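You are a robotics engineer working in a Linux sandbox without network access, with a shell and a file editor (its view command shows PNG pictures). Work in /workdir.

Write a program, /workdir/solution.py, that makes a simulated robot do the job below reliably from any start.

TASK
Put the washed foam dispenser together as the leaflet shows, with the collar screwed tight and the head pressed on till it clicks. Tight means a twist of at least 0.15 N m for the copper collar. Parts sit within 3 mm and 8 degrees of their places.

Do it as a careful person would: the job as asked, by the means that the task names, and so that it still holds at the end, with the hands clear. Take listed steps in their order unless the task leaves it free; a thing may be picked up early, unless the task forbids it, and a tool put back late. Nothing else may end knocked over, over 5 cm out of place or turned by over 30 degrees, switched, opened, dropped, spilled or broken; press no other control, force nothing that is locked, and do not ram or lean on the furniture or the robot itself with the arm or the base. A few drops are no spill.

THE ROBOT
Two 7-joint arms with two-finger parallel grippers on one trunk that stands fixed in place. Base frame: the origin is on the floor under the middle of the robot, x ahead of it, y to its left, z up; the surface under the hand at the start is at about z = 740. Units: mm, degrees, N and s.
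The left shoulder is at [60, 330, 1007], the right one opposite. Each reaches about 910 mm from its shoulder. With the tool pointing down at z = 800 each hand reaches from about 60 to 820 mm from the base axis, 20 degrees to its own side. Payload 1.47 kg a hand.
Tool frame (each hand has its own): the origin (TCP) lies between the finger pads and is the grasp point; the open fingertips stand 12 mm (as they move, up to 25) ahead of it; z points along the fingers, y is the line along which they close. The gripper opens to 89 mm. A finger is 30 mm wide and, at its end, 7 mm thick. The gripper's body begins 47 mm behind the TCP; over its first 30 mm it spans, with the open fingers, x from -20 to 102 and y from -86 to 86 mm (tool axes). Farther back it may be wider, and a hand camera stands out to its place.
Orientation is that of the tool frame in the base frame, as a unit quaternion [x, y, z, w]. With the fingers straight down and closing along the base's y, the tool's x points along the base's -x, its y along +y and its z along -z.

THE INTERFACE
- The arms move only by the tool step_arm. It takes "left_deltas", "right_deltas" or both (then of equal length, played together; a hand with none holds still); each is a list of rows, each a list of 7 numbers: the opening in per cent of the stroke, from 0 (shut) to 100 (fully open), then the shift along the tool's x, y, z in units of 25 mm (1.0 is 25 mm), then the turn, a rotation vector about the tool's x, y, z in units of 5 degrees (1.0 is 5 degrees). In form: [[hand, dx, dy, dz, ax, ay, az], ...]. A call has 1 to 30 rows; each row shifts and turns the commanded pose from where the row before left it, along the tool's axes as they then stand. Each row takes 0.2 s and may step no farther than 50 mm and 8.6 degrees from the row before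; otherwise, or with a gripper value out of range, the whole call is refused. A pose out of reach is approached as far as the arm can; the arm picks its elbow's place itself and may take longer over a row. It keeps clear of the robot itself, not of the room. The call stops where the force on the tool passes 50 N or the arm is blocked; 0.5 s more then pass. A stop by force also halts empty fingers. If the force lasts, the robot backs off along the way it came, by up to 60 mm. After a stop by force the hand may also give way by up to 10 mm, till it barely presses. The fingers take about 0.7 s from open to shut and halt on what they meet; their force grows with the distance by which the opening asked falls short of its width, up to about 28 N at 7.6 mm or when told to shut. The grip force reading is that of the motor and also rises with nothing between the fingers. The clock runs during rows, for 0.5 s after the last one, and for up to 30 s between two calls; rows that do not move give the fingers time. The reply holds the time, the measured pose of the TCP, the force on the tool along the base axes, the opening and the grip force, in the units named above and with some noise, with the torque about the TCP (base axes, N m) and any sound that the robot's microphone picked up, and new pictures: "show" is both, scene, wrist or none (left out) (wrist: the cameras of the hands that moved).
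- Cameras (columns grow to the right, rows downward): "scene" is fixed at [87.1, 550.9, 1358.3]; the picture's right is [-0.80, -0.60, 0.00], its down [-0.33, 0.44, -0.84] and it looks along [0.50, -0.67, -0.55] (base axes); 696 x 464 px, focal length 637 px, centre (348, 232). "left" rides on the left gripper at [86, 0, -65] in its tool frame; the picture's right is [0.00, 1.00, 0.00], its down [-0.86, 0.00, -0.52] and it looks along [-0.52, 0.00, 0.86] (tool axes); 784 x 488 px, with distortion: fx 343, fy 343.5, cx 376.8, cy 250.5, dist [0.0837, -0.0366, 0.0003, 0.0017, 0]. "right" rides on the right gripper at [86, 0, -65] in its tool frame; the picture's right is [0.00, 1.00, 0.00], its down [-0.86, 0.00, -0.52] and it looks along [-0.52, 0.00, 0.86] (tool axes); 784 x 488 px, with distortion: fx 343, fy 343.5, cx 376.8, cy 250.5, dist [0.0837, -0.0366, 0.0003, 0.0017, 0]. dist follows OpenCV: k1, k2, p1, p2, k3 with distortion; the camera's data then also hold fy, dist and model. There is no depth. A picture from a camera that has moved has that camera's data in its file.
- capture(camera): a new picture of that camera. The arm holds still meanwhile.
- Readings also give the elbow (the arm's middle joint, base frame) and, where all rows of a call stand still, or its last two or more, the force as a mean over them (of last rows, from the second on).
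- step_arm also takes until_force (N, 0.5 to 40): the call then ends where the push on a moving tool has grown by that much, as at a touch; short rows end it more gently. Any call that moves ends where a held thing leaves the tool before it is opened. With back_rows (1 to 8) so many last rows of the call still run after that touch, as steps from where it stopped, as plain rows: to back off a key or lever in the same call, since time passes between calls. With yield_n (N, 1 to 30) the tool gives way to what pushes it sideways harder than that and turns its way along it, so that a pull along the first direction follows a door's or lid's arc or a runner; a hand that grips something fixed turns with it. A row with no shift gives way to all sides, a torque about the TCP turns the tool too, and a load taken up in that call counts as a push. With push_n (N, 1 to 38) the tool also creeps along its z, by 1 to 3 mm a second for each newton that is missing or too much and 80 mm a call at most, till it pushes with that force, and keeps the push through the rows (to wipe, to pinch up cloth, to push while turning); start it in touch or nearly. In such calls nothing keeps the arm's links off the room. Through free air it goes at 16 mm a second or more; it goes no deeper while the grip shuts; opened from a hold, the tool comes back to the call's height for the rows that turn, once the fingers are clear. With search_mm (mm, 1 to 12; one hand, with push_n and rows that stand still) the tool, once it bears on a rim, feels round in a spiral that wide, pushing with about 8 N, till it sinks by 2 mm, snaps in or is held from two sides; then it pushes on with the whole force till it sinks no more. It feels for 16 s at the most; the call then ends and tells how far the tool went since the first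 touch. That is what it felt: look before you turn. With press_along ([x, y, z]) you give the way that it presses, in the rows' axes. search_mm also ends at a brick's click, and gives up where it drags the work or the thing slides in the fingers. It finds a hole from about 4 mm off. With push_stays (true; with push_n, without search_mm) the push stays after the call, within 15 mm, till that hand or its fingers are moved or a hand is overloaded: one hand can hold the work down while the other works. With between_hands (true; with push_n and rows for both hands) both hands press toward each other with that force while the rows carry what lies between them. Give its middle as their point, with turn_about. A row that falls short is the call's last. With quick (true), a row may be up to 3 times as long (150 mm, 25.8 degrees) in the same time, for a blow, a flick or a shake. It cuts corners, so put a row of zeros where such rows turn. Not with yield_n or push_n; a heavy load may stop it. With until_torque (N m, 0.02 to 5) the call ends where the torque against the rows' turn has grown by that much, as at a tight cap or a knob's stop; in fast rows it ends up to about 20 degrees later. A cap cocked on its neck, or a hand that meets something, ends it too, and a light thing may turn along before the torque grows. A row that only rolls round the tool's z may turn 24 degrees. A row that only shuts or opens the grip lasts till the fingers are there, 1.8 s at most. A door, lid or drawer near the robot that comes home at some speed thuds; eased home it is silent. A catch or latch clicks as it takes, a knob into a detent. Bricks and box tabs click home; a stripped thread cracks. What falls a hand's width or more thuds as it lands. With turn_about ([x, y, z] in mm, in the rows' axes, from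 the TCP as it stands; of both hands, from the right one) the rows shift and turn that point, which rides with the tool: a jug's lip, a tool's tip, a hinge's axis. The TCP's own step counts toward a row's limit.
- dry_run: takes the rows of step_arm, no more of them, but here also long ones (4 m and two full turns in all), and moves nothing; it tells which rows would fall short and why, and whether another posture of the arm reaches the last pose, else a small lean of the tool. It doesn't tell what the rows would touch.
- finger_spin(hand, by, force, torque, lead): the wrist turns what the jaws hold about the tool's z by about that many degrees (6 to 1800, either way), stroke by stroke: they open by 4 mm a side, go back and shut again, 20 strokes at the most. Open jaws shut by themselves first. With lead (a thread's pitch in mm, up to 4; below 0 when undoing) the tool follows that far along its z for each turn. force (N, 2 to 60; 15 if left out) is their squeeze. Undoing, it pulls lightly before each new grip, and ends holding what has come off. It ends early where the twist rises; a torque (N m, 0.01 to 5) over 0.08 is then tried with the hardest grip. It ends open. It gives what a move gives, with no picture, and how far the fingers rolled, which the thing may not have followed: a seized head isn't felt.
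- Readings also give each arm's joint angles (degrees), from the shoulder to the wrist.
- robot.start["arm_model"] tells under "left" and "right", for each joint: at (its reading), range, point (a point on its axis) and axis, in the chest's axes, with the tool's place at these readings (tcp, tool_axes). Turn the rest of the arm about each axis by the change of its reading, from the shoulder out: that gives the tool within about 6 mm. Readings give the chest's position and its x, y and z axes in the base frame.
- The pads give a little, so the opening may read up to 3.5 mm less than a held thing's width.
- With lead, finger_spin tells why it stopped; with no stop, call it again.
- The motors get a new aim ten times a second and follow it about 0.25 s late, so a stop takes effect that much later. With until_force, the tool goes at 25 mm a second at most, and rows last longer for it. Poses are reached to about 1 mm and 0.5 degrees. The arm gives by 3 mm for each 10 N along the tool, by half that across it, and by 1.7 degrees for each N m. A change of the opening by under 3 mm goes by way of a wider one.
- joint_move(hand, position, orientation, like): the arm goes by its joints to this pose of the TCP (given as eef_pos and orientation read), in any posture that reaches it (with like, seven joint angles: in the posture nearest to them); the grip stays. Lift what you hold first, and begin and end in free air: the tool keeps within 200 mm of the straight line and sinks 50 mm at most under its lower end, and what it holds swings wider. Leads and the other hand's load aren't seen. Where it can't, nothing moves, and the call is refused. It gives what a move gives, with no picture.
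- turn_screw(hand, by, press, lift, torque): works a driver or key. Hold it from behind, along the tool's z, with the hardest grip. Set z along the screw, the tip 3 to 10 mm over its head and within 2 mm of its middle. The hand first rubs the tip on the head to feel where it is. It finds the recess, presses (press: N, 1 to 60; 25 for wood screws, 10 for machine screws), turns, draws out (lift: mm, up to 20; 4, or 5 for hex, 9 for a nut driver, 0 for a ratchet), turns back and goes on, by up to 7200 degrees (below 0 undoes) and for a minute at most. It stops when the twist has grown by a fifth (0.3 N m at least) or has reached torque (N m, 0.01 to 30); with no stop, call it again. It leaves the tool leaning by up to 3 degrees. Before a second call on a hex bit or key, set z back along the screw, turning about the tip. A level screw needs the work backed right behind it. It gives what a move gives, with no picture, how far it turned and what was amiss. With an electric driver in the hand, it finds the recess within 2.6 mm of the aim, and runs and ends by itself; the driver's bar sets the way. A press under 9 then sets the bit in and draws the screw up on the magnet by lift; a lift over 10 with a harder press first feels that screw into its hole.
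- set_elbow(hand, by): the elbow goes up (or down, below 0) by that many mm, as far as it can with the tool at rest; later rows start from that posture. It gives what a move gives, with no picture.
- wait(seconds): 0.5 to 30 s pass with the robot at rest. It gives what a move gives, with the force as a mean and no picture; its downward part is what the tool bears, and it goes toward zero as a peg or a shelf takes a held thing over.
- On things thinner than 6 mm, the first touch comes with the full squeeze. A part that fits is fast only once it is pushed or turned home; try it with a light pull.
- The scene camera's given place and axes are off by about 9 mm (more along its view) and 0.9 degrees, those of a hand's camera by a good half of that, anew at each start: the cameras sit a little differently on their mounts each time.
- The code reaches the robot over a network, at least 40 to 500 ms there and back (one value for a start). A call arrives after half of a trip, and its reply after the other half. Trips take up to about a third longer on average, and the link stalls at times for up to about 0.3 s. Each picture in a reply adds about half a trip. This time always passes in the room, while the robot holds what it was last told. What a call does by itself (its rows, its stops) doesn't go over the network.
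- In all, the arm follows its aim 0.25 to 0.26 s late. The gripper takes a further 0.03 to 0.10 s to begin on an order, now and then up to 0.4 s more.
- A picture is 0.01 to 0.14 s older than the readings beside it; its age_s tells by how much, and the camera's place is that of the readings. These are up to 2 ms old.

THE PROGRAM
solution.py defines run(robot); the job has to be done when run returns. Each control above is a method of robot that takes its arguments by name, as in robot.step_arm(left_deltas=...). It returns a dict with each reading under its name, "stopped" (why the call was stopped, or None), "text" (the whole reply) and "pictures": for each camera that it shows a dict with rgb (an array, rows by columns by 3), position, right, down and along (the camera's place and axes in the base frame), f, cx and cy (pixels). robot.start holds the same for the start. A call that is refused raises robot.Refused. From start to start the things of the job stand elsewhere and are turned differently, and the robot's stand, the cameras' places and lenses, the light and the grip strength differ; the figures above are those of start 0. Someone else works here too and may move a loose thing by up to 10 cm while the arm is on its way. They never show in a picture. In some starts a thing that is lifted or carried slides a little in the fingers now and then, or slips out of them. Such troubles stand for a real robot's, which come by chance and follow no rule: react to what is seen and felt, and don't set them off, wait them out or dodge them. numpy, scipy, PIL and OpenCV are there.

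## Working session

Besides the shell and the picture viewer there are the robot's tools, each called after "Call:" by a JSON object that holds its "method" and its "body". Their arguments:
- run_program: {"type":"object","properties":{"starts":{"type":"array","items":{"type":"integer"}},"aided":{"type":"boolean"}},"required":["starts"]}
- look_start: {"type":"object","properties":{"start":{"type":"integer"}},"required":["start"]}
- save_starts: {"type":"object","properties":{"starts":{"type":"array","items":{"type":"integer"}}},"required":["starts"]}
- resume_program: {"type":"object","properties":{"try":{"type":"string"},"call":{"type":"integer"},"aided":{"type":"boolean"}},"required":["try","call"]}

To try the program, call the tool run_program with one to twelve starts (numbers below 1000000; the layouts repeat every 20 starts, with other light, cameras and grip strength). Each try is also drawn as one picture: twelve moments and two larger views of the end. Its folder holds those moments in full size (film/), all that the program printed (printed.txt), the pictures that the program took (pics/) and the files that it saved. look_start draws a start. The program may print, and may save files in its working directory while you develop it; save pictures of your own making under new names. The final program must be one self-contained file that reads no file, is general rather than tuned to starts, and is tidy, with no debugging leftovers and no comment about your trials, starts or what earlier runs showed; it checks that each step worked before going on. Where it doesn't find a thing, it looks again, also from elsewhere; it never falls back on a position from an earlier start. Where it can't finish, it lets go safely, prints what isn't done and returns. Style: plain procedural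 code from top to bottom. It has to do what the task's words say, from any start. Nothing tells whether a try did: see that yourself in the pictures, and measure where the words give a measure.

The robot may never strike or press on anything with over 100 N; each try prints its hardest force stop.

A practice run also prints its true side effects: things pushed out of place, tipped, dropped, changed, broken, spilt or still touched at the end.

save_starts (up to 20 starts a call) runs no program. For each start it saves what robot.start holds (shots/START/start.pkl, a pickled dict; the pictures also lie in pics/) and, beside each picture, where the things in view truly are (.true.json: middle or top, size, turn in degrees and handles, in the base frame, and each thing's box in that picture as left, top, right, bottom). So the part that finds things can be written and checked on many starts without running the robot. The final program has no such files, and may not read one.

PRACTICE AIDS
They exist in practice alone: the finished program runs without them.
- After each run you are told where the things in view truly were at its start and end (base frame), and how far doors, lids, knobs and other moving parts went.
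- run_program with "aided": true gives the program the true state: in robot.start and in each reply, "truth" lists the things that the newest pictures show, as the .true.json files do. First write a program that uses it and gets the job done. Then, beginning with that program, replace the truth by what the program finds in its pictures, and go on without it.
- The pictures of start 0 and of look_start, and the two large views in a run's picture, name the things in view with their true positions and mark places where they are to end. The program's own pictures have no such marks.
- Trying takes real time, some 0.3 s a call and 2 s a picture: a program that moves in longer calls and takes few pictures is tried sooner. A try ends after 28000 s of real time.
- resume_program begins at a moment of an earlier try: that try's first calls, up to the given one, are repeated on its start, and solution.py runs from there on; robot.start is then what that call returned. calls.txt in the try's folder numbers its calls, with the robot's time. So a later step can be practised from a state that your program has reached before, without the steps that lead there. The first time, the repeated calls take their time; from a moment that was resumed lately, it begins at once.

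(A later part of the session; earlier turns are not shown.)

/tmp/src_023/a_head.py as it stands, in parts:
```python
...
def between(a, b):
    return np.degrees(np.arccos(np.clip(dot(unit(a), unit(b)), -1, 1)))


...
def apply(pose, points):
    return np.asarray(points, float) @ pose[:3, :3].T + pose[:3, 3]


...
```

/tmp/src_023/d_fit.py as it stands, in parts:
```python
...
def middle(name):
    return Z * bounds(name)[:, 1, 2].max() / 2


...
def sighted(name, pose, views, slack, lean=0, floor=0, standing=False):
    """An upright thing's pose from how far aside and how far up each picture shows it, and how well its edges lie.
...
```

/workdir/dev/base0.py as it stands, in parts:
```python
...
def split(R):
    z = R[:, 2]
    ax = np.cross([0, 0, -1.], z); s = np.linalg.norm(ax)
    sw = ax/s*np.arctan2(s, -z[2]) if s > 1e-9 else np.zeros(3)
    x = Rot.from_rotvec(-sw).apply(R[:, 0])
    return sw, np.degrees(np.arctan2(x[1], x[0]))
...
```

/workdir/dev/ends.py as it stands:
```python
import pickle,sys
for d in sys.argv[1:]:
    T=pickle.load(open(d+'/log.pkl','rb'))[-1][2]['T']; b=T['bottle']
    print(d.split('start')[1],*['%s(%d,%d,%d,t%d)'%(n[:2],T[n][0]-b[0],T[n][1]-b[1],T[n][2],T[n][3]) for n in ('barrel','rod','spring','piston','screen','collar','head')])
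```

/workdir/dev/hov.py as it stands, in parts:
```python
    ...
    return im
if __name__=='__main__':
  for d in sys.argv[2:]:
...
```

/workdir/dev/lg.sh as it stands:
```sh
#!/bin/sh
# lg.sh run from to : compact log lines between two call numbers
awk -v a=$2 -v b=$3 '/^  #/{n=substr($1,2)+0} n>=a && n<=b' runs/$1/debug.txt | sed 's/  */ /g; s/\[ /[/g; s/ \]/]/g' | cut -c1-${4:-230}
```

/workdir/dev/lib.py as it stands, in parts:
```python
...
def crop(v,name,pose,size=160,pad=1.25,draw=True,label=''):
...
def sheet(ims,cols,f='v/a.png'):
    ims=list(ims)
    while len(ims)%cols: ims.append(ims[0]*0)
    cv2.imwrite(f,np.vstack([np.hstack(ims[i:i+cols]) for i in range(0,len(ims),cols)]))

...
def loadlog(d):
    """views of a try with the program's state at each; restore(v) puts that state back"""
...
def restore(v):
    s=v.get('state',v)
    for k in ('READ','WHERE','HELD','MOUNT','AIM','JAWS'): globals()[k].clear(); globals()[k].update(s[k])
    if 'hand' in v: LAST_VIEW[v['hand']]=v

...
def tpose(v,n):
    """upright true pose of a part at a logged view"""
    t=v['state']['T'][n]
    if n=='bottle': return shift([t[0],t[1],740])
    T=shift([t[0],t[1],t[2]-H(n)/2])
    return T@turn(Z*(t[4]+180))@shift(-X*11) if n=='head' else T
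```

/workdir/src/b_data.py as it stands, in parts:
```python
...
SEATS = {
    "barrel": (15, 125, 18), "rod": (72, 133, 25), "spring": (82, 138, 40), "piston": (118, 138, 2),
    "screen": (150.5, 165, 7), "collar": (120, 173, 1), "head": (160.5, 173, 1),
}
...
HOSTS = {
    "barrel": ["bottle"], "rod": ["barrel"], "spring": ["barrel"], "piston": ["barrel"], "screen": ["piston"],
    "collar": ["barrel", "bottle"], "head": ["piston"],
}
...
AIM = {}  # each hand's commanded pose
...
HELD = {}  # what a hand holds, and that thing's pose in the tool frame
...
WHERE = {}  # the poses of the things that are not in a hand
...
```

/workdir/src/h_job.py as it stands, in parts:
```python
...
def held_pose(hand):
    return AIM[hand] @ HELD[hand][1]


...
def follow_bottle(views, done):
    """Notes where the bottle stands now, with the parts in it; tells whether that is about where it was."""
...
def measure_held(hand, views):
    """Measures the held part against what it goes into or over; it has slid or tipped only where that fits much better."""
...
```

Call:
{"method": "run_program", "body": {"starts": [110,111,112,113,114,115,116,117], "aided": true}}

```text
start 110: the program ran to its end; ended at 1259 s after 492 calls; force stops 0; side effects: none; picture: runs/024_start110/film.png
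truly, at the start (base frame, mm): stoneware dispenser middle [555.0, 315.0, 802.0], turned 30.0 degrees; pump barrel middle [535.0, 61.0, 764.0], turned 91.0 degrees; valve rod middle [455.0, 135.0, 778.0], turned -90.0 degrees; pump spring middle [417.0, 117.0, 763.0], turned 16.0 degrees; pump piston middle [636.0, -87.0, 763.0], turned -108.0 degrees; foam screen middle [493.0, -12.0, 756.0], turned -158.0 degrees; copper collar middle [356.0, 51.0, 756.0], turned -46.0 degrees; foamer head middle [497.0, 201.0, 757.0], turned 66.0 degrees; small silicone mat middle [490.0, 30.0, 753.0], turned -90.0 degrees
truly, at the end (base frame, mm): stoneware dispenser middle [554.0, 315.0, 802.0], turned 29.0 degrees; pump piston middle [553.0, 315.0, 881.0], turned -4.0 degrees; copper collar middle [554.0, 315.0, 867.0], turned -37.0 degrees; foamer head middle [547.0, 305.0, 911.0], turned 59.0 degrees
  #490 t1259 swing_between<park l [ 239.3  519.9 1059.9] F [-0.8  0.7 -0.1] T 0.02 -0.01 w 88.9
END 1258.7 cpu 222 MB 348

start 111: the program ran to its end; ended at 1283 s after 536 calls; force stops 0; side effects: none; picture: runs/024_start111/film.png
truly, at the start (base frame, mm): stoneware dispenser middle [561.0, 162.0, 802.0], turned 129.0 degrees; pump barrel middle [535.0, -39.0, 764.0], turned 91.0 degrees; valve rod middle [455.0, 35.0, 778.0], turned -90.0 degrees; pump spring middle [374.0, -187.0, 758.0], turned 145.0 degrees; pump piston middle [454.0, -267.0, 763.0], turned -178.0 degrees; foam screen middle [488.0, 208.0, 751.0], turned 97.0 degrees; copper collar middle [573.0, -279.0, 756.0], turned -147.0 degrees; foamer head middle [345.0, -97.0, 757.0], turned -91.0 degrees; small silicone mat middle [490.0, -70.0, 753.0], turned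 -90.0 degrees; foam dispenser leaflet middle [736.0, 52.0, 873.0], turned -89.0 degrees
truly, at the end (base frame, mm): stoneware dispenser middle [561.0, 163.0, 802.0], turned 129.0 degrees; pump piston middle [561.0, 162.0, 882.0], turned 65.0 degrees; copper collar middle [561.0, 163.0, 867.0], turned 14.0 degrees; foamer head middle [574.0, 147.0, 909.0], turned 129.0 degrees
  #533 t1283 swing_between<park r [ 239.4 -520.  1060.2] F [-0.5  0.1  0.4] T 0.01 -0.01 w 88.8
END 1282.8 cpu 221 MB 441

start 112: the program ran to its end; ended at 1050 s after 513 calls; force stops 0; side effects: none; picture: runs/024_start112/film.png
truly, at the start (base frame, mm): stoneware dispenser middle [382.0, 274.0, 802.0], turned -122.0 degrees; pump barrel middle [435.0, 11.0, 764.0], turned 91.0 degrees; valve rod middle [355.0, 85.0, 778.0], turned -90.0 degrees; pump spring middle [501.0, -30.0, 758.0], turned 10.0 degrees; pump piston middle [505.0, 53.0, 763.0], turned -9.0 degrees; foam screen middle [507.0, 147.0, 751.0], turned 47.0 degrees; copper collar middle [266.0, -170.0, 756.0], turned 26.0 degrees; foamer head middle [531.0, -106.0, 757.0], turned 48.0 degrees; small silicone mat middle [390.0, -20.0, 753.0], turned -90.0 degrees; foam dispenser leaflet middle [653.0, 176.0, 873.0], turned -87.0 degrees
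truly, at the end (base frame, mm): stoneware dispenser middle [381.0, 274.0, 802.0], turned -123.0 degrees; pump piston middle [381.0, 274.0, 881.0], turned 115.0 degrees; copper collar middle [381.0, 274.0, 867.0], turned -42.0 degrees; foamer head middle [376.0, 264.0, 912.0], turned 63.0 degrees
  #482 t1050 swing_between<park l [ 239.6  520.1 1060.1] F [ 0.   0.  -0.6] T 0.03 -0.03 w 88.1
END 1049.8 cpu 233 MB 356

start 113: the program ran to its end; ended at 853 s after 338 calls; force stops 0; side effects: none; picture: runs/024_start113/film.png
truly, at the start (base frame, mm): stoneware dispenser middle [504.0, 173.0, 802.0], turned 8.0 degrees; pump barrel middle [435.0, -39.0, 764.0], turned 90.0 degrees; valve rod middle [355.0, 35.0, 778.0], turned -90.0 degrees; pump spring middle [444.0, -254.0, 758.0], turned -150.0 degrees; pump piston middle [271.0, -175.0, 763.0], turned 45.0 degrees; foam screen middle [477.0, -16.0, 751.0], turned -172.0 degrees; copper collar middle [459.0, 71.0, 759.0], turned -174.0 degrees; foamer head middle [482.0, -193.0, 757.0], turned -19.0 degrees; small silicone mat middle [390.0, -70.0, 753.0], turned -90.0 degrees; foam dispenser leaflet middle [659.0, 88.0, 873.0], turned -90.0 degrees
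truly, at the end (base frame, mm): stoneware dispenser middle [504.0, 173.0, 802.0], turned 8.0 degrees; pump barrel middle [504.0, 173.0, 814.0], turned 29.0 degrees; pump piston middle [504.0, 173.0, 881.0], turned 37.0 degrees; foam screen middle [544.0, 128.0, 745.0], turned 115.0 degrees; copper collar middle [459.0, 71.0, 759.0], turned -174.0 degrees; foamer head middle [482.0, -193.0, 757.0], turned -19.0 degrees
  #338 t853 swing_between<park r [ 240.  -520.1 1061. ] F [ 0.5 -0.6  0.2] T 0.0 0.03 w 88.8
END 852.9 cpu 256 MB 494

start 114: the program ran to its end; ended at 911 s after 367 calls; force stops 0; side effects: none; picture: runs/024_start114/film.png
truly, at the start (base frame, mm): stoneware dispenser middle [469.0, 249.0, 802.0], turned -103.0 degrees; pump barrel middle [585.0, -39.0, 764.0], turned 91.0 degrees; valve rod middle [505.0, 35.0, 778.0], turned -90.0 degrees; pump spring middle [540.0, -68.0, 763.0], turned -127.0 degrees; pump piston middle [454.0, 167.0, 763.0], turned 28.0 degrees; foam screen middle [594.0, 51.0, 756.0], turned -165.0 degrees; copper collar middle [416.0, -60.0, 756.0], turned -117.0 degrees; foamer head middle [454.0, 94.0, 757.0], turned 127.0 degrees; small silicone mat middle [540.0, -70.0, 753.0], turned -90.0 degrees
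truly, at the end (base frame, mm): stoneware dispenser middle [469.0, 249.0, 802.0], turned -103.0 degrees; pump barrel middle [469.0, 248.0, 814.0], turned 122.0 degrees; valve rod middle [469.0, 248.0, 845.0], turned -119.0 degrees; pump spring middle [540.0, 121.0, 746.0], turned 75.0 degrees; pump piston middle [454.0, 167.0, 763.0], turned 28.0 degrees; foam screen middle [594.0, 51.0, 756.0], turned -165.0 degrees; copper collar middle [416.0, -60.0, 756.0], turned -117.0 degrees; foamer head middle [454.0, 94.0, 757.0], turned 127.0 degrees
  #363 t911 swing_between<park r [ 239.7 -520.1 1060.3] F [ 0.4 -1.2  0.6] T 0.02 0.03 w 89.1
END 911.3 cpu 286 MB 328

start 115: the program ran to its end; ended at 915 s after 386 calls; force stops 0; side effects: none; picture: runs/024_start115/film.png
truly, at the start (base frame, mm): stoneware dispenser middle [380.0, 300.0, 802.0], turned 22.0 degrees; pump barrel middle [535.0, 61.0, 764.0], turned 90.0 degrees; valve rod middle [455.0, 135.0, 778.0], turned -90.0 degrees; pump spring middle [483.0, 100.0, 763.0], turned -131.0 degrees; pump piston middle [534.0, 290.0, 763.0], turned 19.0 degrees; foam screen middle [396.0, 1.0, 745.0], turned 90.0 degrees; copper collar middle [343.0, -53.0, 756.0], turned 72.0 degrees; foamer head middle [629.0, -87.0, 757.0], turned 78.0 degrees; small silicone mat middle [490.0, 30.0, 753.0], turned -90.0 degrees; foam dispenser leaflet middle [742.0, 192.0, 873.0], turned -88.0 degrees
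truly, at the end (base frame, mm): stoneware dispenser middle [380.0, 302.0, 802.0], turned 21.0 degrees; pump piston middle [380.0, 303.0, 881.0], turned -103.0 degrees; copper collar middle [380.0, 302.0, 867.0], turned -18.0 degrees; foamer head middle [377.0, 314.0, 911.0], turned -76.0 degrees
  #385 t915 swing_between<park l [ 239.9  519.8 1060.1] F [-0.9 -0.3  0.3] T 0.01 -0.01 w 88.7
END 914.9 cpu 152 MB 349

start 116: the program ran to its end; ended at 2306 s after 788 calls; force stops 0; side effects: none; picture: runs/024_start116/film.png
truly, at the start (base frame, mm): stoneware dispenser middle [408.0, 133.0, 802.0], turned -71.0 degrees; pump barrel middle [535.0, -39.0, 764.0], turned 91.0 degrees; valve rod middle [455.0, 35.0, 778.0], turned -90.0 degrees; pump spring middle [583.0, 29.0, 758.0], turned -36.0 degrees; pump piston middle [353.0, -126.0, 763.0], turned 147.0 degrees; foam screen middle [562.0, 191.0, 751.0], turned 116.0 degrees; copper collar middle [390.0, -277.0, 756.0], turned -116.0 degrees; foamer head middle [607.0, -31.0, 757.0], turned 30.0 degrees; small silicone mat middle [490.0, -70.0, 753.0], turned -90.0 degrees; foam dispenser leaflet middle [765.0, 112.0, 873.0], turned -88.0 degrees
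truly, at the end (base frame, mm): stoneware dispenser middle [408.0, 136.0, 802.0], turned -74.0 degrees; pump barrel middle [408.0, 135.0, 814.0], turned 152.0 degrees; valve rod middle [406.0, 132.0, 845.0], turned 72.0 degrees; pump spring middle [410.0, 138.0, 860.0], turned 120.0 degrees; pump piston middle [500.0, 240.0, 763.0], turned 88.0 degrees; foam screen middle [562.0, 191.0, 751.0], turned 116.0 degrees; copper collar middle [390.0, -277.0, 756.0], turned -116.0 degrees; foamer head middle [607.0, -31.0, 757.0], turned 30.0 degrees
  #787 t2306 swing_between<park r [ 240.  -519.8 1060.6] F [0.  0.  0.7] T -0.02 0.0 w 88.7
END 2305.8 cpu 315 MB 327

start 117: the program ran to its end; ended at 1312 s after 534 calls; force stops 0; side effects: none; picture: runs/024_start117/film.png
truly, at the start (base frame, mm): stoneware dispenser middle [302.0, 241.0, 802.0], turned -123.0 degrees; pump barrel middle [435.0, 11.0, 764.0], turned 91.0 degrees; valve rod middle [355.0, 85.0, 778.0], turned -90.0 degrees; pump spring middle [261.0, 67.0, 758.0], turned 151.0 degrees; pump piston middle [397.0, 245.0, 763.0], turned 36.0 degrees; foam screen middle [388.0, -56.0, 756.0], turned 125.0 degrees; copper collar middle [240.0, -22.0, 756.0], turned 169.0 degrees; foamer head middle [541.0, -84.0, 757.0], turned -150.0 degrees; small silicone mat middle [390.0, -20.0, 753.0], turned -90.0 degrees; foam dispenser leaflet middle [641.0, 268.0, 873.0], turned -75.0 degrees
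truly, at the end (base frame, mm): stoneware dispenser middle [302.0, 242.0, 802.0], turned -125.0 degrees; pump piston middle [302.0, 242.0, 881.0], turned 1.0 degrees; copper collar middle [302.0, 242.0, 867.0], turned 25.0 degrees; foamer head middle [305.0, 253.0, 912.0], turned -104.0 degrees
  #533 t1312 swing_between<swing_between r [ 239.7 -520.3 1060. ] F [1.1 0.1 0.7] T 0.02 0.01 w 88.8
END 1311.9 cpu 248 MB 495
```

```bash
cd /workdir; cat dev/story.py; python3 dev/story.py runs/024_*; python3 dev/ends.py runs/024_*; grep -c STRESS runs/024_*/debug.txt
```

```text
# story.py runs... : one line per run with the events
import re,sys
for d in sys.argv[1:]:
    o=[]; n=0; b=None
    for l in open(d+'/debug.txt'):
        m=re.match(r'  #(\d+) (\S+) (\S+)',l)
        if m:
            n=int(m[1])
            if m[3].startswith('lower<'): o.append('s')
            if m[3].startswith('put_down') and o[-1][:4]!='down': o.append('down#%d'%n)
            if m[3].startswith('twist'): o.append(('T' if 'tighten' in m[3] else 't')+('!' if 'stopped' in l else ''))
            if 'left the tool' in l: o.append('SLIP#%d'%n)
            h=re.search(r'heard: (\w+)',l)
            if h: o.append(h[1])
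            k=re.search(r'bottle\((-?\d+),(-?\d+),\d+,(\d+),(-?\d+)',l)
            if k:
                k=list(map(int,k.groups()))
                if b and (abs(k[0]-b[0])+abs(k[1]-b[1])>4 or k[2]>2 or abs((k[3]-b[3]+180)%360-180)>6): o.append('B#%d(%d,%d,t%d,y%d)'%(n,k[0]-b[0],k[1]-b[1],k[2],(k[3]-b[3]+180)%360-180))
                b=k
        elif l.startswith('PICK_UP'): o.append('|'+l[9:11]+('' if '-> True' in l else '-MISS#%d'%n))
        elif l.startswith(('LOWER','FOLLOW','INSERT','COIL','TIGHTEN','PRESS')) and '-> False' in l: o.append('no%s#%d'%(l[:3].lower(),n))
        elif l.startswith('ON_BOTTLE'): o.append('=%s'%l.split('-> ')[1].strip()[:4]+('#%d'%n if 'None' in l else ''))
        elif l.startswith('REFUSED'): o.append('REF')
        elif l.startswith(('Done','Not done','Traceback')): o.append(l.strip()[:60] if l[0]!='D' else 'DONE')
    print(d.split('start')[1],re.sub(r'(t ){3,}',lambda m:'%dt '%(len(m[0])//2),' '.join(o)))
110 SLIP#26 |ba-MISS#26 |ba =-0.0 |ro |ro REF =0.73 |sp |sp REF down#167 |sp =0 |pi thud SLIP#255 |pi-MISS#255 |pi-MISS#279 SLIP#280 |pi =-0.6 |sc =-0.0 |co =0.12 11t t! T! T! =-9.0 |he =0.54 snap DONE
111 |ba =0.19 |ro thud |ro REF =0.73 |sp thud |sp =0 |pi =-0.3 |sc thud |sc REF REF =0.63 |co =-0.1 11t t! T! T! =-9.1 |he |he down#380 |he =-2.1 nopre#432 =0.05 nopre#448 =None#454 =None#476 Not done: head (can't find the head).
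112 |ba =0.77 |ro |ro REF REF REF =-0.3 REF REF REF |sp |sp REF REF REF REF REF REF REF REF REF REF REF REF =0 |pi thud |pi REF REF REF REF REF REF REF REF REF REF REF REF =-0.8 |sc =0.67 |co-MISS#259 |co =0.35 11t t! T! T! =-8.1 |he thud |he REF down#421 |he s =-0.0 snap DONE
113 |ba thud |ba =0.33 |ro =1.32 |sp =0 |pi SLIP#134 |pi =-1.9 |sc thud Not done: screen, collar, head (the screen can't be gripped 
114 |ba REF =-0.4 |ro =0.95 |sp |sp down#113 |sp REF down#151 |sp REF down#190 |sp down#228 |sp down#264 |sp REF down#302 |sp down#341 Not done: spring, piston, screen, collar, head (the spring c
115 |ba =0.28 |ro =0.75 |sp =0 |pi =-0.4 |sc |sc =0.20 |co =0.79 11t t! T! T! =-8.7 |he |he REF down#324 |he =1.25 snap DONE
116 |ba s =0.05 |ro |ro REF down#85 |ro =0.03 |sp thud |sp down#172 |sp s s s nolow#218 =0 |pi thud |pi down#277 |pi s s s nolow#324 s s s nolow#338 s s s nolow#352 noins#356 down#362 |pi s s s nolow#407 s s s nolow#421 s s s nolow#435 noins#439 down#443 |pi s s s nolow#488 s s s nolow#502 s s s nolow#516 noins#520 down#524 |pi s s s nolow#568 s s s nolow#582 s s s nolow#596 noins#600 down#604 |pi s s s nolow#648 s s s nolow#662 s s s nolow#676 noins#680 down#684 |pi s s s nolow#729 s s s nolow#743 s s s nolow#757 noins#761 down#765 Not done: piston, screen, collar, head (the piston can't be 
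117 |ba |ba s =0.57 |ro thud |ro =0.53 |sp thud |sp =0 |pi =0.48 |sc thud |sc =0.27 |co |co down#311 |co =0.42 11t t! T! T! =-8.5 |he thud |he REF down#474 |he =1.52 snap DONE
110 ba(0,1,814,t0) ro(0,0,845,t1) sp(0,0,840,t179) pi(-1,0,881,t1) sc(-1,0,902,t4) co(0,0,867,t0) he(-7,-10,911,t1)
111 ba(0,0,814,t0) ro(-1,0,845,t1) sp(-1,0,840,t179) pi(0,-1,882,t5) sc(1,-2,902,t9) co(0,0,867,t0) he(13,-16,909,t32)
112 ba(0,0,814,t0) ro(0,0,845,t0) sp(0,0,840,t0) pi(0,0,881,t0) sc(0,-1,902,t4) co(0,0,867,t0) he(-5,-10,912,t1)
113 ba(0,0,814,t0) ro(0,0,845,t0) sp(1,1,840,t0) pi(0,0,881,t0) sc(40,-45,745,t90) co(-45,-102,759,t8) he(-22,-366,757,t0)
114 ba(0,-1,814,t0) ro(0,-1,845,t0) sp(71,-128,746,t90) pi(-15,-82,763,t0) sc(125,-198,756,t0) co(-53,-309,756,t0) he(-15,-155,757,t0)
115 ba(0,0,814,t0) ro(1,1,845,t1) sp(1,1,840,t1) pi(0,1,881,t1) sc(0,1,902,t178) co(0,0,867,t0) he(-3,12,911,t1)
116 ba(0,-1,814,t0) ro(-2,-4,845,t8) sp(2,2,860,t8) pi(92,104,763,t0) sc(154,55,751,t0) co(-18,-413,756,t0) he(199,-167,757,t0)
117 ba(1,0,814,t0) ro(0,0,845,t0) sp(0,0,840,t0) pi(0,0,881,t0) sc(0,0,902,t4) co(0,0,867,t0) he(3,11,912,t0)
runs/024_start110/debug.txt:3
runs/024_start111/debug.txt:4
runs/024_start112/debug.txt:4
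runs/024_start113/debug.txt:2
runs/024_start114/debug.txt:1
runs/024_start115/debug.txt:2
runs/024_start116/debug.txt:3
runs/024_start117/debug.txt:6
```

```bash
cd /workdir; grep -h REFUSED runs/024_*/debug.txt | sed 's/\[.*\]//' | sed 's/[0-9.]\+/N/g' | sort | uniq -c | cut -c1-300; dev/lg.sh 024_start114 80 152 200 | grep -v -E "pic |FIND \((pi|sc|co|he)|survey|<park" 
```

```text
     43 REFUSED joint_move  it found no way there; nothing moved
FOLLOW_BOTTLE () -> True 
FIND (spring None) -> (<[513.2 68. 750.8] z[16.7 -54.8 -0.8]> 0.47) 
PLAN (spring None) -> {cost:8.27 hand:left grasp:<[-21.4 0. 38.] z[57.3 -0.1 -0.]> width:12.40 gape:30.40} 
 #98 t238 swing_between<pick_up l [512.5 71.5 897.8] F [-0.1 -0.8 -0.6] T 0.02 0.0 w 88.5 
 #99 t240 swing_between<pick_up l [512.7 70. 827.8] F [-0.3 -0.1 1.] T 0.0 -0.01 w 88.5 
SLID (spring) -> (<[523.3 33.3 751.1] z[-16.7 54.8 0.]> 0.44) 
 #101 t242 set_jaws<pick_up l [512.8 70. 827.7] F [-0.2 1.1 -0.5] T -0.01 -0.04 w 30.9 
 #102 t245 pick_up<pick_up l [511.8 69.6 773.] F [0.2 -0.6 0.2] T -0.01 0.02 w 30.9 
 #103 t246 set_jaws<pick_up l [511.8 69.6 773.1] F [0.9 0.6 -0.1] T 0.0 0.01 w 12.4 | spring(519,48,752,92,23)
 #104 t249 lift<pick_up l [512. 69.3 833.3] F [-0.2 -0.1 0.1] T 0.03 -0.01 w 12.4 | spring(519,48,813,92,23)
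PICK_UP (spring False) -> True 
 #105 t251 swing_between<carry l [491.2 103.9 983.3] F [0. -0.4 -0.1] T -0.02 -0.03 w 12.4 | spring(498,82,963,92,23)
 #106 t254 swing_between<carry l [454. 261.8 1088.] F [-0.4 0.3 -0.5] T -0.02 0.02 w 12.4 | spring(444,280,1066,3)
 #107 t255 swing_between<carry l [479.6 231. 938.3] F [-0.3 0.5 0.7] T 0.01 -0.02 w 12.4 | spring(469,249,916,2)
 #109 t267 swing_between<put_down l [479.4 231.1 1008.8] F [0.2 0.3 0.] T 0.0 0.03 w 12.4 | spring(469,249,986,2)
 #110 t268 swing_between<put_down l [540. 422. 1048.7] F [0.3 -0.3 0.1] T 0.0 -0.02 w 12.4 | spring(530,440,1026,2)
 #111 t272 swing_between<put_down l [635.3 318.5 922.4] F [0.8 -0.3 -0.2] T -0.01 0.04 w 12.1 | spring(624,299,902,92,-25)
 #112 t273 swing_between<put_down l [549.6 137.1 813.] F [-0.8 -0.2 -0.3] T 0.02 0.01 w 12.1 | spring(539,118,792,92,-25)
 #113 t279 put_down<transfer l [550.4 137.7 767.5] F [0. 0.3 0.4] T 0.01 0.02 w 12.1 stopped in row 25 (left hand): FORCE | spring(539,118,747,92,-25)
 #114 t280 set_jaws<let_go l [550.4 137.7 767.5] F [0.6 -0.3 0.1] T 0.0 0.01 w 22.0 | spring(543,116,746,90,-30)
 #115 t282 lift<let_go l [549.8 137.9 811.8] F [0.4 0.1 0.2] T 0.01 -0.01 w 22.0 
 #116 t283 set_jaws<let_go l [549.8 137.9 811.8] F [-1.4 0.4 0.] T 0.04 -0.02 w 57.9 
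FOLLOW_BOTTLE () -> True 
FIND (spring <[531. 104.4 746.1] z[28.7 49.6 0.]>) -> (<[532. 101.4 747.1] z[29.7 49. -1.5]> 0.46) 
PLAN (spring None) -> {cost:7.03 hand:left grasp:<[-21.4 -0. 38.] z[57.3 0. -0.]> width:12.40 gape:30.40} 
 #136 t332 swing_between<pick_up l [551.6 133.5 892.7] F [-0.5 0. 0.4] T 0.01 0.0 w 89.0 
 #137 t333 swing_between<pick_up l [552.2 134.2 822.3] F [-0.3 0.9 0.] T -0.04 -0.01 w 89.0 
SLID (spring) -> (<[533.1 101.5 746.1] z[29.7 49. -0.]> 0.40) 
 #139 t335 set_jaws<pick_up l [552. 134. 822.7] F [0.9 -0.3 -0.8] T 0.0 0.02 w 30.6 
 #140 t338 pick_up<pick_up l [552.3 134. 767.8] F [0.8 -0.1 -0.1] T 0.02 0.0 w 30.6 
 #141 t340 set_jaws<pick_up l [552.3 134. 767.8] F [0.6 -1.1 0.] T -0.03 0.02 w 12.3 | spring(541,116,747,90,-32)
 #142 t342 lift<pick_up l [552.3 133.8 827.9] F [0.3 -0.1 -0.1] T 0.03 0.01 w 12.3 | spring(541,116,807,90,-32)
PICK_UP (spring False) -> True 
 #143 t345 swing_between<carry l [527.5 164.7 978.] F [-0.5 0.3 -0.1] T 0.01 0.01 w 12.3 | spring(516,147,957,90,-32)
 #144 t348 swing_between<carry l [453.7 261.6 1087.4] F [-0.3 0.1 0.] T 0.01 -0.03 w 11.6 | spring(443,280,1066,0)
 #145 t350 swing_between<carry l [479.3 231.7 938.6] F [-0.5 0.4 0.7] T -0.01 0.0 w 11.6 | spring(469,250,917,0)
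 #147 t362 swing_between<put_down l [453. 262.4 1089.8] F [-0.4 -1. 0.5] T -0.01 -0.03 w 11.6 | spring(442,280,1069,0)
REFUSED joint_move [500. -160. 887.5] it found no way there; nothing moved
 #148 t365 swing_between<swing_between l [501.1 98.1 923.] F [0.1 0.3 -0.3] T -0.01 -0.03 w 11.6 | spring(518,116,906,82,77)
 #149 t367 swing_between<swing_between l [500. -159.6 887.7] F [0.3 -0.3 -0.2] T -0.03 0.03 w 11.6 | spring(500,-138,867,90,180)
 #150 t368 swing_between<put_down l [500.5 -160.5 818.8] F [0.1 -0.4 -0.1] T -0.03 -0.05 w 11.6 | spring(501,-139,798,90,180)
 #151 t374 put_down<transfer l [500. -160.2 771.9] F [0.5 -0.4 1.] T -0.02 -0.01 w 11.6 stopped in row 25 (left hand): FORCE | spring(500,-139,751,90,180)
 #152 t375 set_jaws<let_go l [499.9 -160.2 771.8] F [-0.3 -0.3 -0.3] T 0.03 0.02 w 22.0 | spring(501,-139,751,90,180)
```

```bash
cd /workdir; dev/lg.sh 024_start116 193 240 220 | grep -v -E "pic . *$|FIND \((pi|sc|co|he)|survey|<park|FOLLOW" 
```

```text
FIND (spring <[447.3 -147.3 750.6] z[40.5 -40.5 0.]>) -> (<[474.9 -171.5 751.1] z[-39.6 41.4 1.]> 0.44) 
PLAN (spring None) -> {cost:7.16 hand:left grasp:<[-21.4 0. 38.] z[57.3 -0. -0.]> width:12.40 gape:30.40} 
 #195 t464 swing_between<swing_between l [541.9 312.6 1024.3] F [-0.5 0.6 0.] T 0.03 0.01 w 88.2 
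 #196 t467 swing_between<swing_between l [476.9 -172.2 828.6] F [0.3 0. 0.4] T -0.03 0.01 w 88.2 
SLID (spring) -> (<[449.1 -144.5 751.1] z[39.6 -41.4 0.]> 0.56) 
 #198 t469 set_jaws<pick_up l [476.1 -172.7 827.3] F [-0.2 -0.6 0.5] T 0.01 -0.03 w 30.4 
 #199 t472 pick_up<pick_up l [477.2 -171.9 773.6] F [-0.4 -0.1 0.4] T 0.01 0.01 w 30.4 
 #200 t473 set_jaws<pick_up l [476.2 -172.6 773.6] F [0. 0. 0.7] T 0.01 0.06 w 11.9 | spring(462,-158,752,90,-139)
 #201 t476 lift<pick_up l [475.6 -173.3 832.7] F [0.9 -0.7 0.] T -0.05 0.01 w 11.9 | spring(462,-159,811,90,-138)
PICK_UP (spring False) -> True 
 #202 t480 swing_between<carry l [475.6 -173.7 921.8] F [0.6 -0.8 -0.4] T -0.02 -0.01 w 11.9 | spring(461,-159,900,90,-140)
 #203 t484 swing_between<carry l [397.7 148.9 1088.] F [0.3 0. -0.2] T 0.0 -0.03 w 11.9 | spring(392,170,1068,0)
 #204 t486 swing_between<carry l [413. 111.8 938.4] F [0.5 -0.2 -1.4] T 0.02 -0.02 w 11.9 | spring(407,133,918,0)
 #206 t491 swing_between<look_at r [554.6 34.4 1016.] F [0.3 0.8 0.] T 0.01 0.0 w 88.7 
 #207 pic r spring(407,133,917,0)
MEASURE_HELD (left) -> None <[-35.8 2.4 18.5] z[57.3 0. -0.]> at <[410.5 130.4 902.2] z[0. 0. 57.3]>
 #208 t493 insert<transfer l [409.8 113.8 921.3] F [0. -0.1 -1.] T 0.0 0.02 w 11.9 | spring(404,135,901,0)
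MEASURE_HELD (left) -> None <[-32.3 4.1 15.8] z[57.3 0. -0.]> at <[409.8 130.2 889.5] z[0. 0. 57.3]>
 #211 t495 insert<transfer l [407.2 116.2 917.7] F [-0.1 0.3 1.2] T 0.03 0.01 w 11.9 | spring(401,137,897,0)
 #212 t496 lift<lower l [407.9 115.8 916.4] F [-1.1 0.1 2.] T 0.01 0.0 w 11.9 stopped in row 4 (left hand): FORCE | rod(408,134,845,1) spring(402,137,896,0)
 #213 t513 lower<insert l [407.8 118.3 915.8] F [0.1 -0.3 3.7] T -0.01 -0.01 w 11.9 the left tool went since the first touch: [0.0, 2.3, -0.2] | rod(408,136,845,2) spring(402,139,896,0)
 #214 t514 lift<lower l [407.5 118.3 915.9] F [-0.9 -0.4 1.1] T -0.01 -0.02 w 11.9 stopped in row 3 (left hand): FORCE 
 #215 t531 lower<insert l [410.2 118.5 916.1] F [-0.1 -0.7 4.6] T 0.02 -0.03 w 11.9 the left tool went since the first touch: [2.9, 0.6, -0.1] | rod(409,136,845,3) spring(405,140,896,0)
 #216 t532 lift<lower l [410.5 118.4 916.1] F [-0.4 1.2 3.1] T -0.01 0.01 w 11.9 stopped in row 3 (left hand): FORCE 
 #217 t549 lower<insert l [410.9 118.7 916.2] F [0. -0.3 2.7] T -0.02 0.01 w 11.9 the left tool went since the first touch: [0.2, 0.1, 0.0] 
 #218 t550 lift<lower l [411.7 119. 916.2] F [0.6 0.8 2.7] T 0.02 -0.02 w 11.9 stopped in row 3 (left hand): FORCE | rod(410,136,845,4) spring(406,140,896,0)
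LOWER (left 12.40) -> False 
 #219 t551 lift<insert l [411.4 118.8 918.] F [0.3 0.4 0.1] T -0.03 0.02 w 11.9 | rod(408,134,845,0) spring(406,140,898,0)
MEASURE_HELD (left) -> None <[-34.7 2.3 14.9] z[57.3 0. -0.]> at <[409.2 133.7 883.7] z[0.2 -0. 57.3]>
 #222 t553 insert<transfer l [408.7 117.1 920.2] F [-0.5 -0.5 0.] T 0.01 0.04 w 11.9 | spring(403,138,900,1)
MEASURE_HELD (left) -> None <[-31.8 2.6 12.3] z[57.3 0. -0.]> at <[408.4 129.7 888.8] z[0. -0. 57.3]>
 #225 t555 insert<transfer l [408.1 119.9 917.9] F [-0.7 0. 0.3] T -0.02 0.0 w 11.9 | spring(403,141,898,1)
 #226 t559 lift<lower l [408.7 119.7 892.8] F [0. -0.9 4.2] T -0.01 -0.01 w 11.9 | bottle(408,133,803,0,-72) rod(409,133,845,3) spring(403,141,872,1)
LOWER (left 12.40) -> True 
INSERT (left 12.40) -> True 
 #227 t560 set_jaws<let_go l [408.8 119.7 892.9] F [0.1 0. 0.1] T 0.0 -0.02 w 22.1 | bottle(408,133,802,0,-72) rod(412,133,845,8) spring(405,137,861,11)
 #228 t562 lift<let_go l [408.5 119.5 936.2] F [0.7 -1.1 0.1] T 0.02 0.0 w 22.1 
 #229 t564 set_jaws<let_go l [408.5 119.5 936.2] F [0.3 -0.1 -0.5] T -0.03 0.0 w 57.9 
 #233 t571 swing_between<look_at l [403.7 112.4 1028.8] F [0.4 0. 0.3] T 0.01 0.01 w 57.9 
 #234 t572 swing_between<look_at l [404.4 112.2 958.6] F [0.6 -0.2 -0.5] T -0.02 -0.01 w 57.9 
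 #235 t574 set_jaws<look_at l [404.1 112.3 958.5] F [0.3 -0.3 -0.1] T 0.0 0.02 w 88.7 
COIL_SEEN () -> True 
ON_BOTTLE (spring) -> 0 
PLAN (piston None) -> {cost:0.00 hand:left grasp:<[0. 0. 54.] z[-0. -0. -57.3]> width:16 gape:34} 
 #237 t578 swing_between<pick_up l [352.9 -126.5 919.5] F [-0.6 -0.3 -0.4] T 0.01 -0.02 w 88.7 
 #238 t579 swing_between<pick_up l [352.6 -126.3 849.3] F [-1. 0.4 -0.3] T 0.02 0.0 w 88.7 
SLID (piston) -> (<[352.3 -125.6 740.1] z[-0. 0. 57.3]> 0.63) 
 #240 t581 set_jaws<pick_up l [352.5 -126.2 849.2] F [0.2 -0.1 -0.3] T 0.02 0.01 w 33.8 
```

```bash
cd /workdir; cat > /tmp/v.py <<'E'
exec(open('/workdir/dev/lib.py').read())
V,L=loadlog('runs/024_start116'); ims=[]
for v in V:
    if v['call'] in (205,207,209,210):
        restore(v); P=tpose(v,'spring')
        ims.append(crop(v,'spring',P,300,3.0,True,str(v['call'])))
sheet(ims,4)
E
export OMP_NUM_THREADS=1 OPENBLAS_NUM_THREADS=1; python3 /tmp/v.py; cat src/d_fit.py
```

```text
# ------------------------------------------------------------------ fitting a thing's shape to pictures

STEP = 0.5  # pixels between the samples across an edge
STEPS = np.arange(-30, 30.1, STEP)


@functools.cache
def bounds(name):
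    return np.array([(piece.min(0), piece.max(0)) for piece in PIECES[name]])


def middle(name):
    return Z * bounds(name)[:, 1, 2].max() / 2


@functools.cache
def skin(name):
    """Points a few mm apart all over a thing."""
    spacing = {"leaflet": 10, "mat": 4, "bottle": 5}.get(name, 3)
    points = []
    for piece, (low, high) in zip(PIECES[name], bounds(name)):
        steps = [np.linspace(a, b, int((b - a) / spacing) + 2) for a, b in zip(low, high)]
        if len(piece) == 8:
            points.append(grid(*steps))
        else:
            radii = np.interp(steps[2], piece[:, 2], length(piece[:, :2]))
            points += [ring(radius, height, int(6.3 * radius / spacing) + 4) for radius, height in zip(radii, steps[2])]
    return np.concatenate(points)


def behind(eye, points, pose, boxes):
    """Which points are hidden from the eye by any of these boxes."""
    back = inverse(pose)
    start = apply(back, eye)
    rays = apply(back, points) - start + 1e-9
    hits = (boxes - start) / rays[:, None, None]
    enter, leave = hits.min(2).max(2), hits.max(2).min(2)
    return np.any((enter < leave) & (enter > 0.02) & (enter < 1), axis=1)


def covered(eye, points, name, pose):
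    """Which points a thing hides from the eye; its round pieces count as eight-sided."""
    hidden = np.zeros(len(points), bool)
    for piece, box in zip(PIECES[name], bounds(name)):
        turns = (0,) if len(piece) == 8 else (0, 45)
        hidden |= np.all([behind(eye, points, pose @ turn(Z * angle), box[None]) for angle in turns], axis=0)
    return hidden


def others(name):
    """The things that can hide this one."""
    return [other for other in PIECES if other not in (name, "mat", "stands", "spring")]


def visible(view, points, hiders):
    """Which points this picture shows, given the hands and these things."""
    eye = camera(view)[:3, 3]
    shown = in_picture(view, project(view, points))
    for pose, width in view["hands"].values():
        shown &= ~behind(eye, points, pose, hand_boxes(width) + [[-1.2], [1.2]])
    for other, pose in {**view["held"], **WHERE}.items():
        if other in hiders:
            shown &= ~covered(eye, points, other, pose)
    return shown


def outline(name, pose, view):
    """Points along a thing's edges in this picture, and their outward normals there."""
    eye = apply(inverse(pose), camera(view)[:3, 3])
    rims = [ring(radius, height) for radius, height, way in RIMS[name] if (eye[2] - height) * way > 0.3 * length(eye)]
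    points, normals, hulls = [], [], []
    for piece in PIECES[name] + rims:
        pixels = project(view, apply(pose, piece))
        order = cv2.convexHull(pixels.astype(np.float32), returnPoints=False)[:, 0]
        order = np.r_[order, order[0]]
        sides = np.diff(pixels[order], axis=0)
        outward = unit(sides[:, ::-1] * (1, -1))
        run = np.r_[0, np.cumsum(length(sides))]
        stops = np.arange(0.5, run[-1], max(2.0, run[-1] / 150))
        points.append(np.stack([np.interp(stops, run, piece[order, k]) for k in range(3)], 1))
        normals.append(outward[np.searchsorted(run, stops) - 1])
        hulls.append((outward, dot(outward, pixels[order[:-1]])))
    points, normals = np.concatenate(points), np.concatenate(normals)
    placed = apply(pose, points)
    pixels, keep = project(view, placed), visible(view, placed, others(name))
    for (low, high), (outward, offset) in zip(bounds(name), hulls):
        nearer = np.where(eye[2] > points[:, 2], high[2] > points[:, 2] + 0.5, low[2] < points[:, 2] - 0.5)
        keep &= ~(nearer & np.all(pixels @ outward.T - offset < -0.7, axis=1))
    return placed[keep], normals[keep]


def edge_profiles(view, name, pixels, normals):
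    """How much of this thing's edge there is at each of the STEPS along each normal, from 0 to 1."""
    if "soft" not in view["maps"]:
        view["maps"]["soft"] = cv2.GaussianBlur(view["rgb"].astype(np.float32), None, 0.6)
    line = pixels[:, None] + normals[:, None] * STEPS[:, None]
    along = normals[:, None, ::-1] * (1, -1)
    colour = sum(sample(view["maps"]["soft"], line + side * along) for side in (-1.2, 0, 1.2)) / 3
    change = np.gradient(colour, STEP, axis=1)
    level = ndimage.uniform_filter1d(colour, 13, axis=1) + 20
    change /= level
    strength = length(2.5 * change - 1.5 * change.mean(2, keepdims=True))
    edge = strength ** 2 / (ndimage.maximum_filter1d(strength, 9, axis=1) ** 2 + 0.05 ** 2)
    ending = -7.5 * ndimage.gaussian_filter1d(sample(likeness(view, name), line), 3, axis=1, order=1)
    return 0.7 * edge + 0.3 * ending


def fit_together(poses, views, spread, frame, floor=0):
    """The common move that lays some things' edges on those of the pictures, and how well each bit then lies.

    spread says how far off they may be along and about the frame's axes. Edges under floor are left out.
    """
    random, moved, move = np.random.default_rng(1), np.zeros(6), np.eye(4)
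    for scale in (1, 0.4, 0.15):
        axes, centre, tables, levers = frame[:3, :3], (move @ frame)[:3, 3], [], []
        for view, (name, pose) in itertools.product(views, poses.items()):
            points, normals = outline(name, move @ pose, view)
            points, normals = points[points[:, 2] > floor], normals[points[:, 2] > floor]
            if len(points) > 5:
                nudged = [points + axis * 0.1 for axis in axes.T]
                nudged += [points + np.cross(axis, points - centre) * np.radians(0.1) for axis in axes.T]
                levers.append(dot(project(view, nudged) - project(view, points), normals) * 10)
                tables.append(edge_profiles(view, name, project(view, points), normals))
        if not tables:
            return move, np.zeros(1)
        table, lever = np.concatenate(tables), np.concatenate(levers, 1) * np.c_[list(spread)] / STEP
        mean, scatter, doubt = np.zeros(6), np.eye(6) * scale, 0.002 + 1 / len(table)
        for _ in range(8):
            tries = mean + random.standard_normal((300, 6)) @ scatter
            slide = tries @ lever
            blurred = ndimage.gaussian_filter1d(table, np.clip(0.2 * slide.std(0).mean(), 0.5, 4), axis=1)
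            column = np.clip(np.rint(slide).astype(int) + len(STEPS) // 2, 0, len(STEPS) - 1)
            scores = blurred[np.arange(len(table)), column]
            best = np.argsort(doubt * dot(tries + moved, tries + moved) - scores.mean(1))[:24]
            mean, scatter = tries[best].mean(0), np.linalg.cholesky(np.cov(tries[best].T) * 1.3 + 1e-8 * np.eye(6)).T
        step, moved = mean * spread, moved + mean
        move = shift(axes @ step[:3]) @ about(centre, turn(axes @ step[3:])) @ move
    return move, scores[best[0]]


def fit(name, pose, views, spread, axes=None):
    """Fits one thing, with the spread along its own axes or those of another frame."""
    frame = (pose if axes is None else axes).copy()
    frame[:3, 3] = apply(pose, middle(name))
    move, edges = fit_together({name: pose}, views, spread, frame)
    return move @ pose, edges


def sighted(name, pose, views, slack, lean=0, floor=0, standing=False):
    """An upright thing's pose from how far aside and how far up each picture shows it, and how well its edges lie.

    Each picture is fitted by itself, so a camera's error is the same for all things that are near each other.
    How far up it shows tells its height, or its distance where it is known to be standing on the table.
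    """
    sides, ups, offsets, edges = [], [], [], []
    for view in views:
        toward = camera(view)[:3, 3] - apply(pose, middle(name) * (1 + (floor > 0)))
        frame = shift(pose[:3, 3]) @ turn(Z * bearing(toward)) @ turn(Y * (between(toward, Z) - 90))
        move, scores = fit_together({name: pose}, [view], (0, slack, slack, lean, 0, 0), frame, floor)
        weight = min(1, len(scores) / 30)
        sides.append(frame[:3, 1] * weight)
        ups.append(frame[:3, 2] * weight * (0.7 if standing else 0.03))
        offsets.append((move @ pose - pose)[:3, 2:])
        edges.append(scores)
    ways = np.r_[sides, ups, np.diag((0.1, 0.1, 10 if standing else 0.004))]
    seen = np.einsum("ij,ijk->ik", ways, np.r_[offsets, offsets, np.zeros((3, 3, 2))])
    tip, step = np.linalg.lstsq(ways, seen, rcond=None)[0].T
    return shift(step) @ about(pose[:3, 3], swing(Z, Z + tip)) @ pose, np.concatenate(edges)
```

View /workdir/v/a.png

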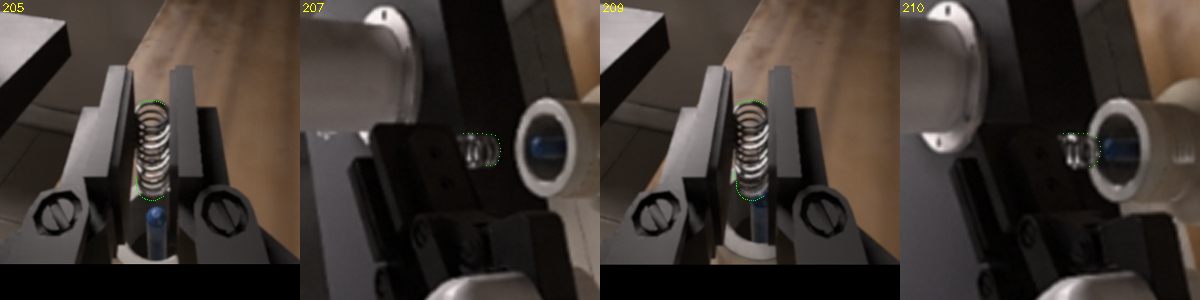

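```bash
cd /workdir; cat > dev/tmeas.py <<'E'
exec(open('/workdir/dev/lib.py').read())
# tmeas.py runs... : line-up measurements against the truth (whole mm)
def pairs(d):
    V,L=loadlog(d); calls=[]; n=0
    for l in open(d+'/debug.txt'):
        if l.startswith('  #'): n=int(l.split()[0][1:])
        if l.startswith('MEASURE_HELD'): calls.append(n)
    for n in calls:
        i=max(k for k,v in enumerate(V) if v['call']<=n); yield V[i-1:i+1]
if __name__=='__main__':
  for d in sys.argv[1:]:
    for views in pairs(d):
        restore(views[1]); hand=next(iter(HELD)); name=HELD[hand][0]; lean=between(-AIM[hand][:3,2],Z)
        if lean<50: continue
        done=list(SEATS)[:list(SEATS).index(name)]; follow_bottle(views,done); T=views[1]['state']['T']
        host=HOSTS[name][0]; true=np.array(T[name][:2])-T[host][:2]
        if name=='head': true=tpose(views[1],name)[:2,3]-T[host][:2]
        before=held_pose(hand); p,e=sighted(name,before,views,2); m,e2=sighted(host,WHERE[host],views,1.5,floor=WHERE['bottle'][2,3]+(90 if host=='bottle' else 120))
        c=lambda P:apply(P,middle(name))[:2]
        measure_held(hand,views)
        print(d[-3:],views[1]['call'],name,'lean %d'%lean,'blind err',np.round(c(before)-WHERE[host][:2,3]-true,1),'meas err',np.round(c(held_pose(hand))-WHERE[host][:2,3]-true,1),'| part',np.round((p-before)[:3,3],1),'%.2f n%d'%(e.mean(),len(e)),'host',np.round((m-WHERE[host])[:3,3],1),'%.2f n%d'%(e2.mean(),len(e2)),flush=True)
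        for v in views: v['maps'].clear()
E
export OMP_NUM_THREADS=1 OPENBLAS_NUM_THREADS=1; python3 dev/tmeas.py runs/024_start11{0,1,2,5} > /tmp/m1.txt & python3 dev/tmeas.py runs/024_start11{6,7} > /tmp/m2.txt; wait; cat /tmp/m[12].txt | sed 's/  */ /g; s/\[ /[/g; s/ \]/]/g'
```

```text
110 59 barrel lean 54 blind err [-0.1 -0.5] meas err [-0.6 0.6] | part [-0.4 0.9 -0.7] 0.55 n665 host [0.1 -0.2 0.1] 0.51 n309
110 62 barrel lean 54 blind err [-1.2 0.2] meas err [-0.6 -0.2] | part [0.6 -0.3 0.3] 0.48 n575 host [0.1 0.1 0.2] 0.51 n259
110 116 rod lean 90 blind err [-0. -0.2] meas err [-0.3 0.7] | part [-0.4 0.6 0.1] 0.61 n222 host [-0.1 -0.2 -0.] 0.60 n252
110 119 rod lean 89 blind err [0.1 0.1] meas err [0.5 -0.1] | part [0.3 -0.2 0.1] 0.71 n180 host [-0. -0. 0.1] 0.54 n168
111 86 rod lean 90 blind err [-0.7 1.8] meas err [-1.1 -0.3] | part [-0. -1.6 1.9] 0.66 n121 host [0.4 0.5 0.4] 0.68 n154
111 89 rod lean 90 blind err [-1. -0.3] meas err [-0.4 -0.5] | part [0.6 -0.1 1.1] 0.65 n134 host [0.1 0.1 -0.1] 0.67 n128
111 141 spring lean 90 blind err [-3. 2.8] meas err [-0. 0.7] | part [-0.1 0.2 -1.] 0.48 n128 host [-3.1 2.2 -0.] 0.68 n244
111 144 spring lean 90 blind err [-0.2 -0.6] meas err [0.2 0.] | part [-3. 2.2 -1.3] 0.43 n130 host [-3.1 1.5 -0.] 0.64 n226
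111 416 head lean 54 blind err [0.9 -0.3] meas err [-0. 0.3] | part [-0. 2. -2.4] 0.37 n397 host [0.3 0.1 0.5] 0.55 n67
111 419 head lean 53 blind err [0.3 0.7] meas err [-0.4 1.8] | part [0.4 2.6 -0.] 0.37 n393 host [0.3 0.1 0.6] 0.55 n62
112 89 rod lean 90 blind err [0.8 0.1] meas err [-0.1 0.4] | part [-0.7 1.1 -1.5] 0.73 n330 host [0.1 0.8 0.2] 0.66 n287
112 92 rod lean 90 blind err [-0.1 0.3] meas err [0.4 0.7] | part [0.4 0.2 0.6] 0.70 n319 host [-0.1 -0.2 0.2] 0.51 n305
112 155 spring lean 90 blind err [-0.3 -1.2] meas err [0.2 -1.] | part [0. 0.1 -1.7] 0.57 n126 host [-0.5 -0. 0.1] 0.71 n203
112 158 spring lean 90 blind err [-0.1 0.3] meas err [0.1 -0.5] | part [-0.5 -0.6 -1.] 0.61 n110 host [-0.7 0.2 -0.2] 0.66 n188
112 219 piston lean 90 blind err [-0.5 -1.4] meas err [-0.1 -0.9] | part [-0.2 0.1 0.9] 0.52 n380 host [-0.6 -0.3 0.2] 0.62 n226
112 222 piston lean 90 blind err [-1.1 0.5] meas err [-0.1 -0.4] | part [0.3 -0.5 -1.2] 0.51 n295 host [-0.8 0.5 -0.] 0.61 n186
112 458 head lean 54 blind err [-1.2 -0.6] meas err [1.5 -0.6] | part [0.8 -0.4 0.7] 0.37 n221 host [-1.8 -0.5 1.] 0.51 n151
112 461 head lean 54 blind err [1.2 0.1] meas err [-1.8 -0.2] | part [-3.4 0.1 0.7] 0.35 n214 host [-0.4 0.4 0.1] 0.58 n143
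115 32 barrel lean 54 blind err [-1.1 -0.4] meas err [-0.1 -0.6] | part [1.1 -0.2 -0.3] 0.53 n641 host [0.1 -0. 0.2] 0.57 n156
115 35 barrel lean 54 blind err [0.4 -0.4] meas err [-0.5 -0.4] | part [-0.8 0. 0.1] 0.38 n402 host [0.1 0. 0.3] 0.42 n282
115 168 screen lean 90 blind err [-0. 3.1] meas err [-0.4 0.9] | part [1. -1.1 -2.] 0.45 n94 host [1.4 1.2 -1.8] 0.59 n199
115 171 screen lean 90 blind err [0.1 -0.2] meas err [-0.7 0.1] | part [0.8 1.4 -1.7] 0.47 n81 host [1.6 1.1 -1.5] 0.59 n198
115 362 head lean 54 blind err [-1. 0.9] meas err [-0.2 0.7] | part [2. -0.4 1.7] 0.43 n275 host [1.1 -0.2 0.2] 0.57 n126
115 365 head lean 54 blind err [-1.3 0.6] meas err [-1.4 0.1] | part [0.7 -0.8 0.7] 0.45 n276 host [0.8 -0.3 0.1] 0.59 n140
116 207 spring lean 90 blind err [0.8 1.5] meas err [4. -1.3] | part [0.7 -0.2 0.5] 0.60 n63 host [-2.5 2.6 -2.] 0.60 n142
116 210 spring lean 90 blind err [4. -0.8] meas err [6.3 -3.] | part [-0.8 0.6 -0.9] 0.49 n83 host [-3.1 2.9 -4.4] 0.58 n153
116 221 spring lean 90 blind err [5.4 -3.2] meas err [3.9 -4.5] | part [-1.5 0.5 -1.9] 0.47 n82 host [0. 1.8 0.4] 0.57 n124
116 224 spring lean 90 blind err [4.5 -4.] meas err [5.5 -6.5] | part [0.1 -1. 3.5] 0.45 n79 host [-0.8 1.5 0.6] 0.55 n148
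117 118 rod lean 90 blind err [-0.1 1.1] meas err [0. -0.3] | part [0.4 -1.3 0.8] 0.71 n318 host [0.3 0.1 0.1] 0.60 n292
117 121 rod lean 90 blind err [1. 0.1] meas err [0.1 -0.5] | part [-0.8 -0. 0.4] 0.66 n308 host [0.1 0.6 0.5] 0.49 n333
117 175 spring lean 90 blind err [3.6 0.8] meas err [1.6 0.7] | part [-1. 0.2 0.8] 0.53 n145 host [1. 0.3 0.5] 0.56 n341
117 178 spring lean 90 blind err [-0.3 -0.7] meas err [0.5 0.3] | part [1.6 1.3 0.1] 0.59 n120 host [0.8 0.4 0.4] 0.57 n312
117 508 head lean 54 blind err [0.4 1.3] meas err [-0.3 0.6] | part [-0.1 -0.6 1.6] 0.45 n415 host [0.5 0.1 -0.5] 0.53 n76
117 511 head lean 54 blind err [-0.2 0.6] meas err [-0.1 -0.3] | part [0.6 -0.8 -1.4] 0.44 n415 host [0.5 0.1 -0.3] 0.47 n57
```

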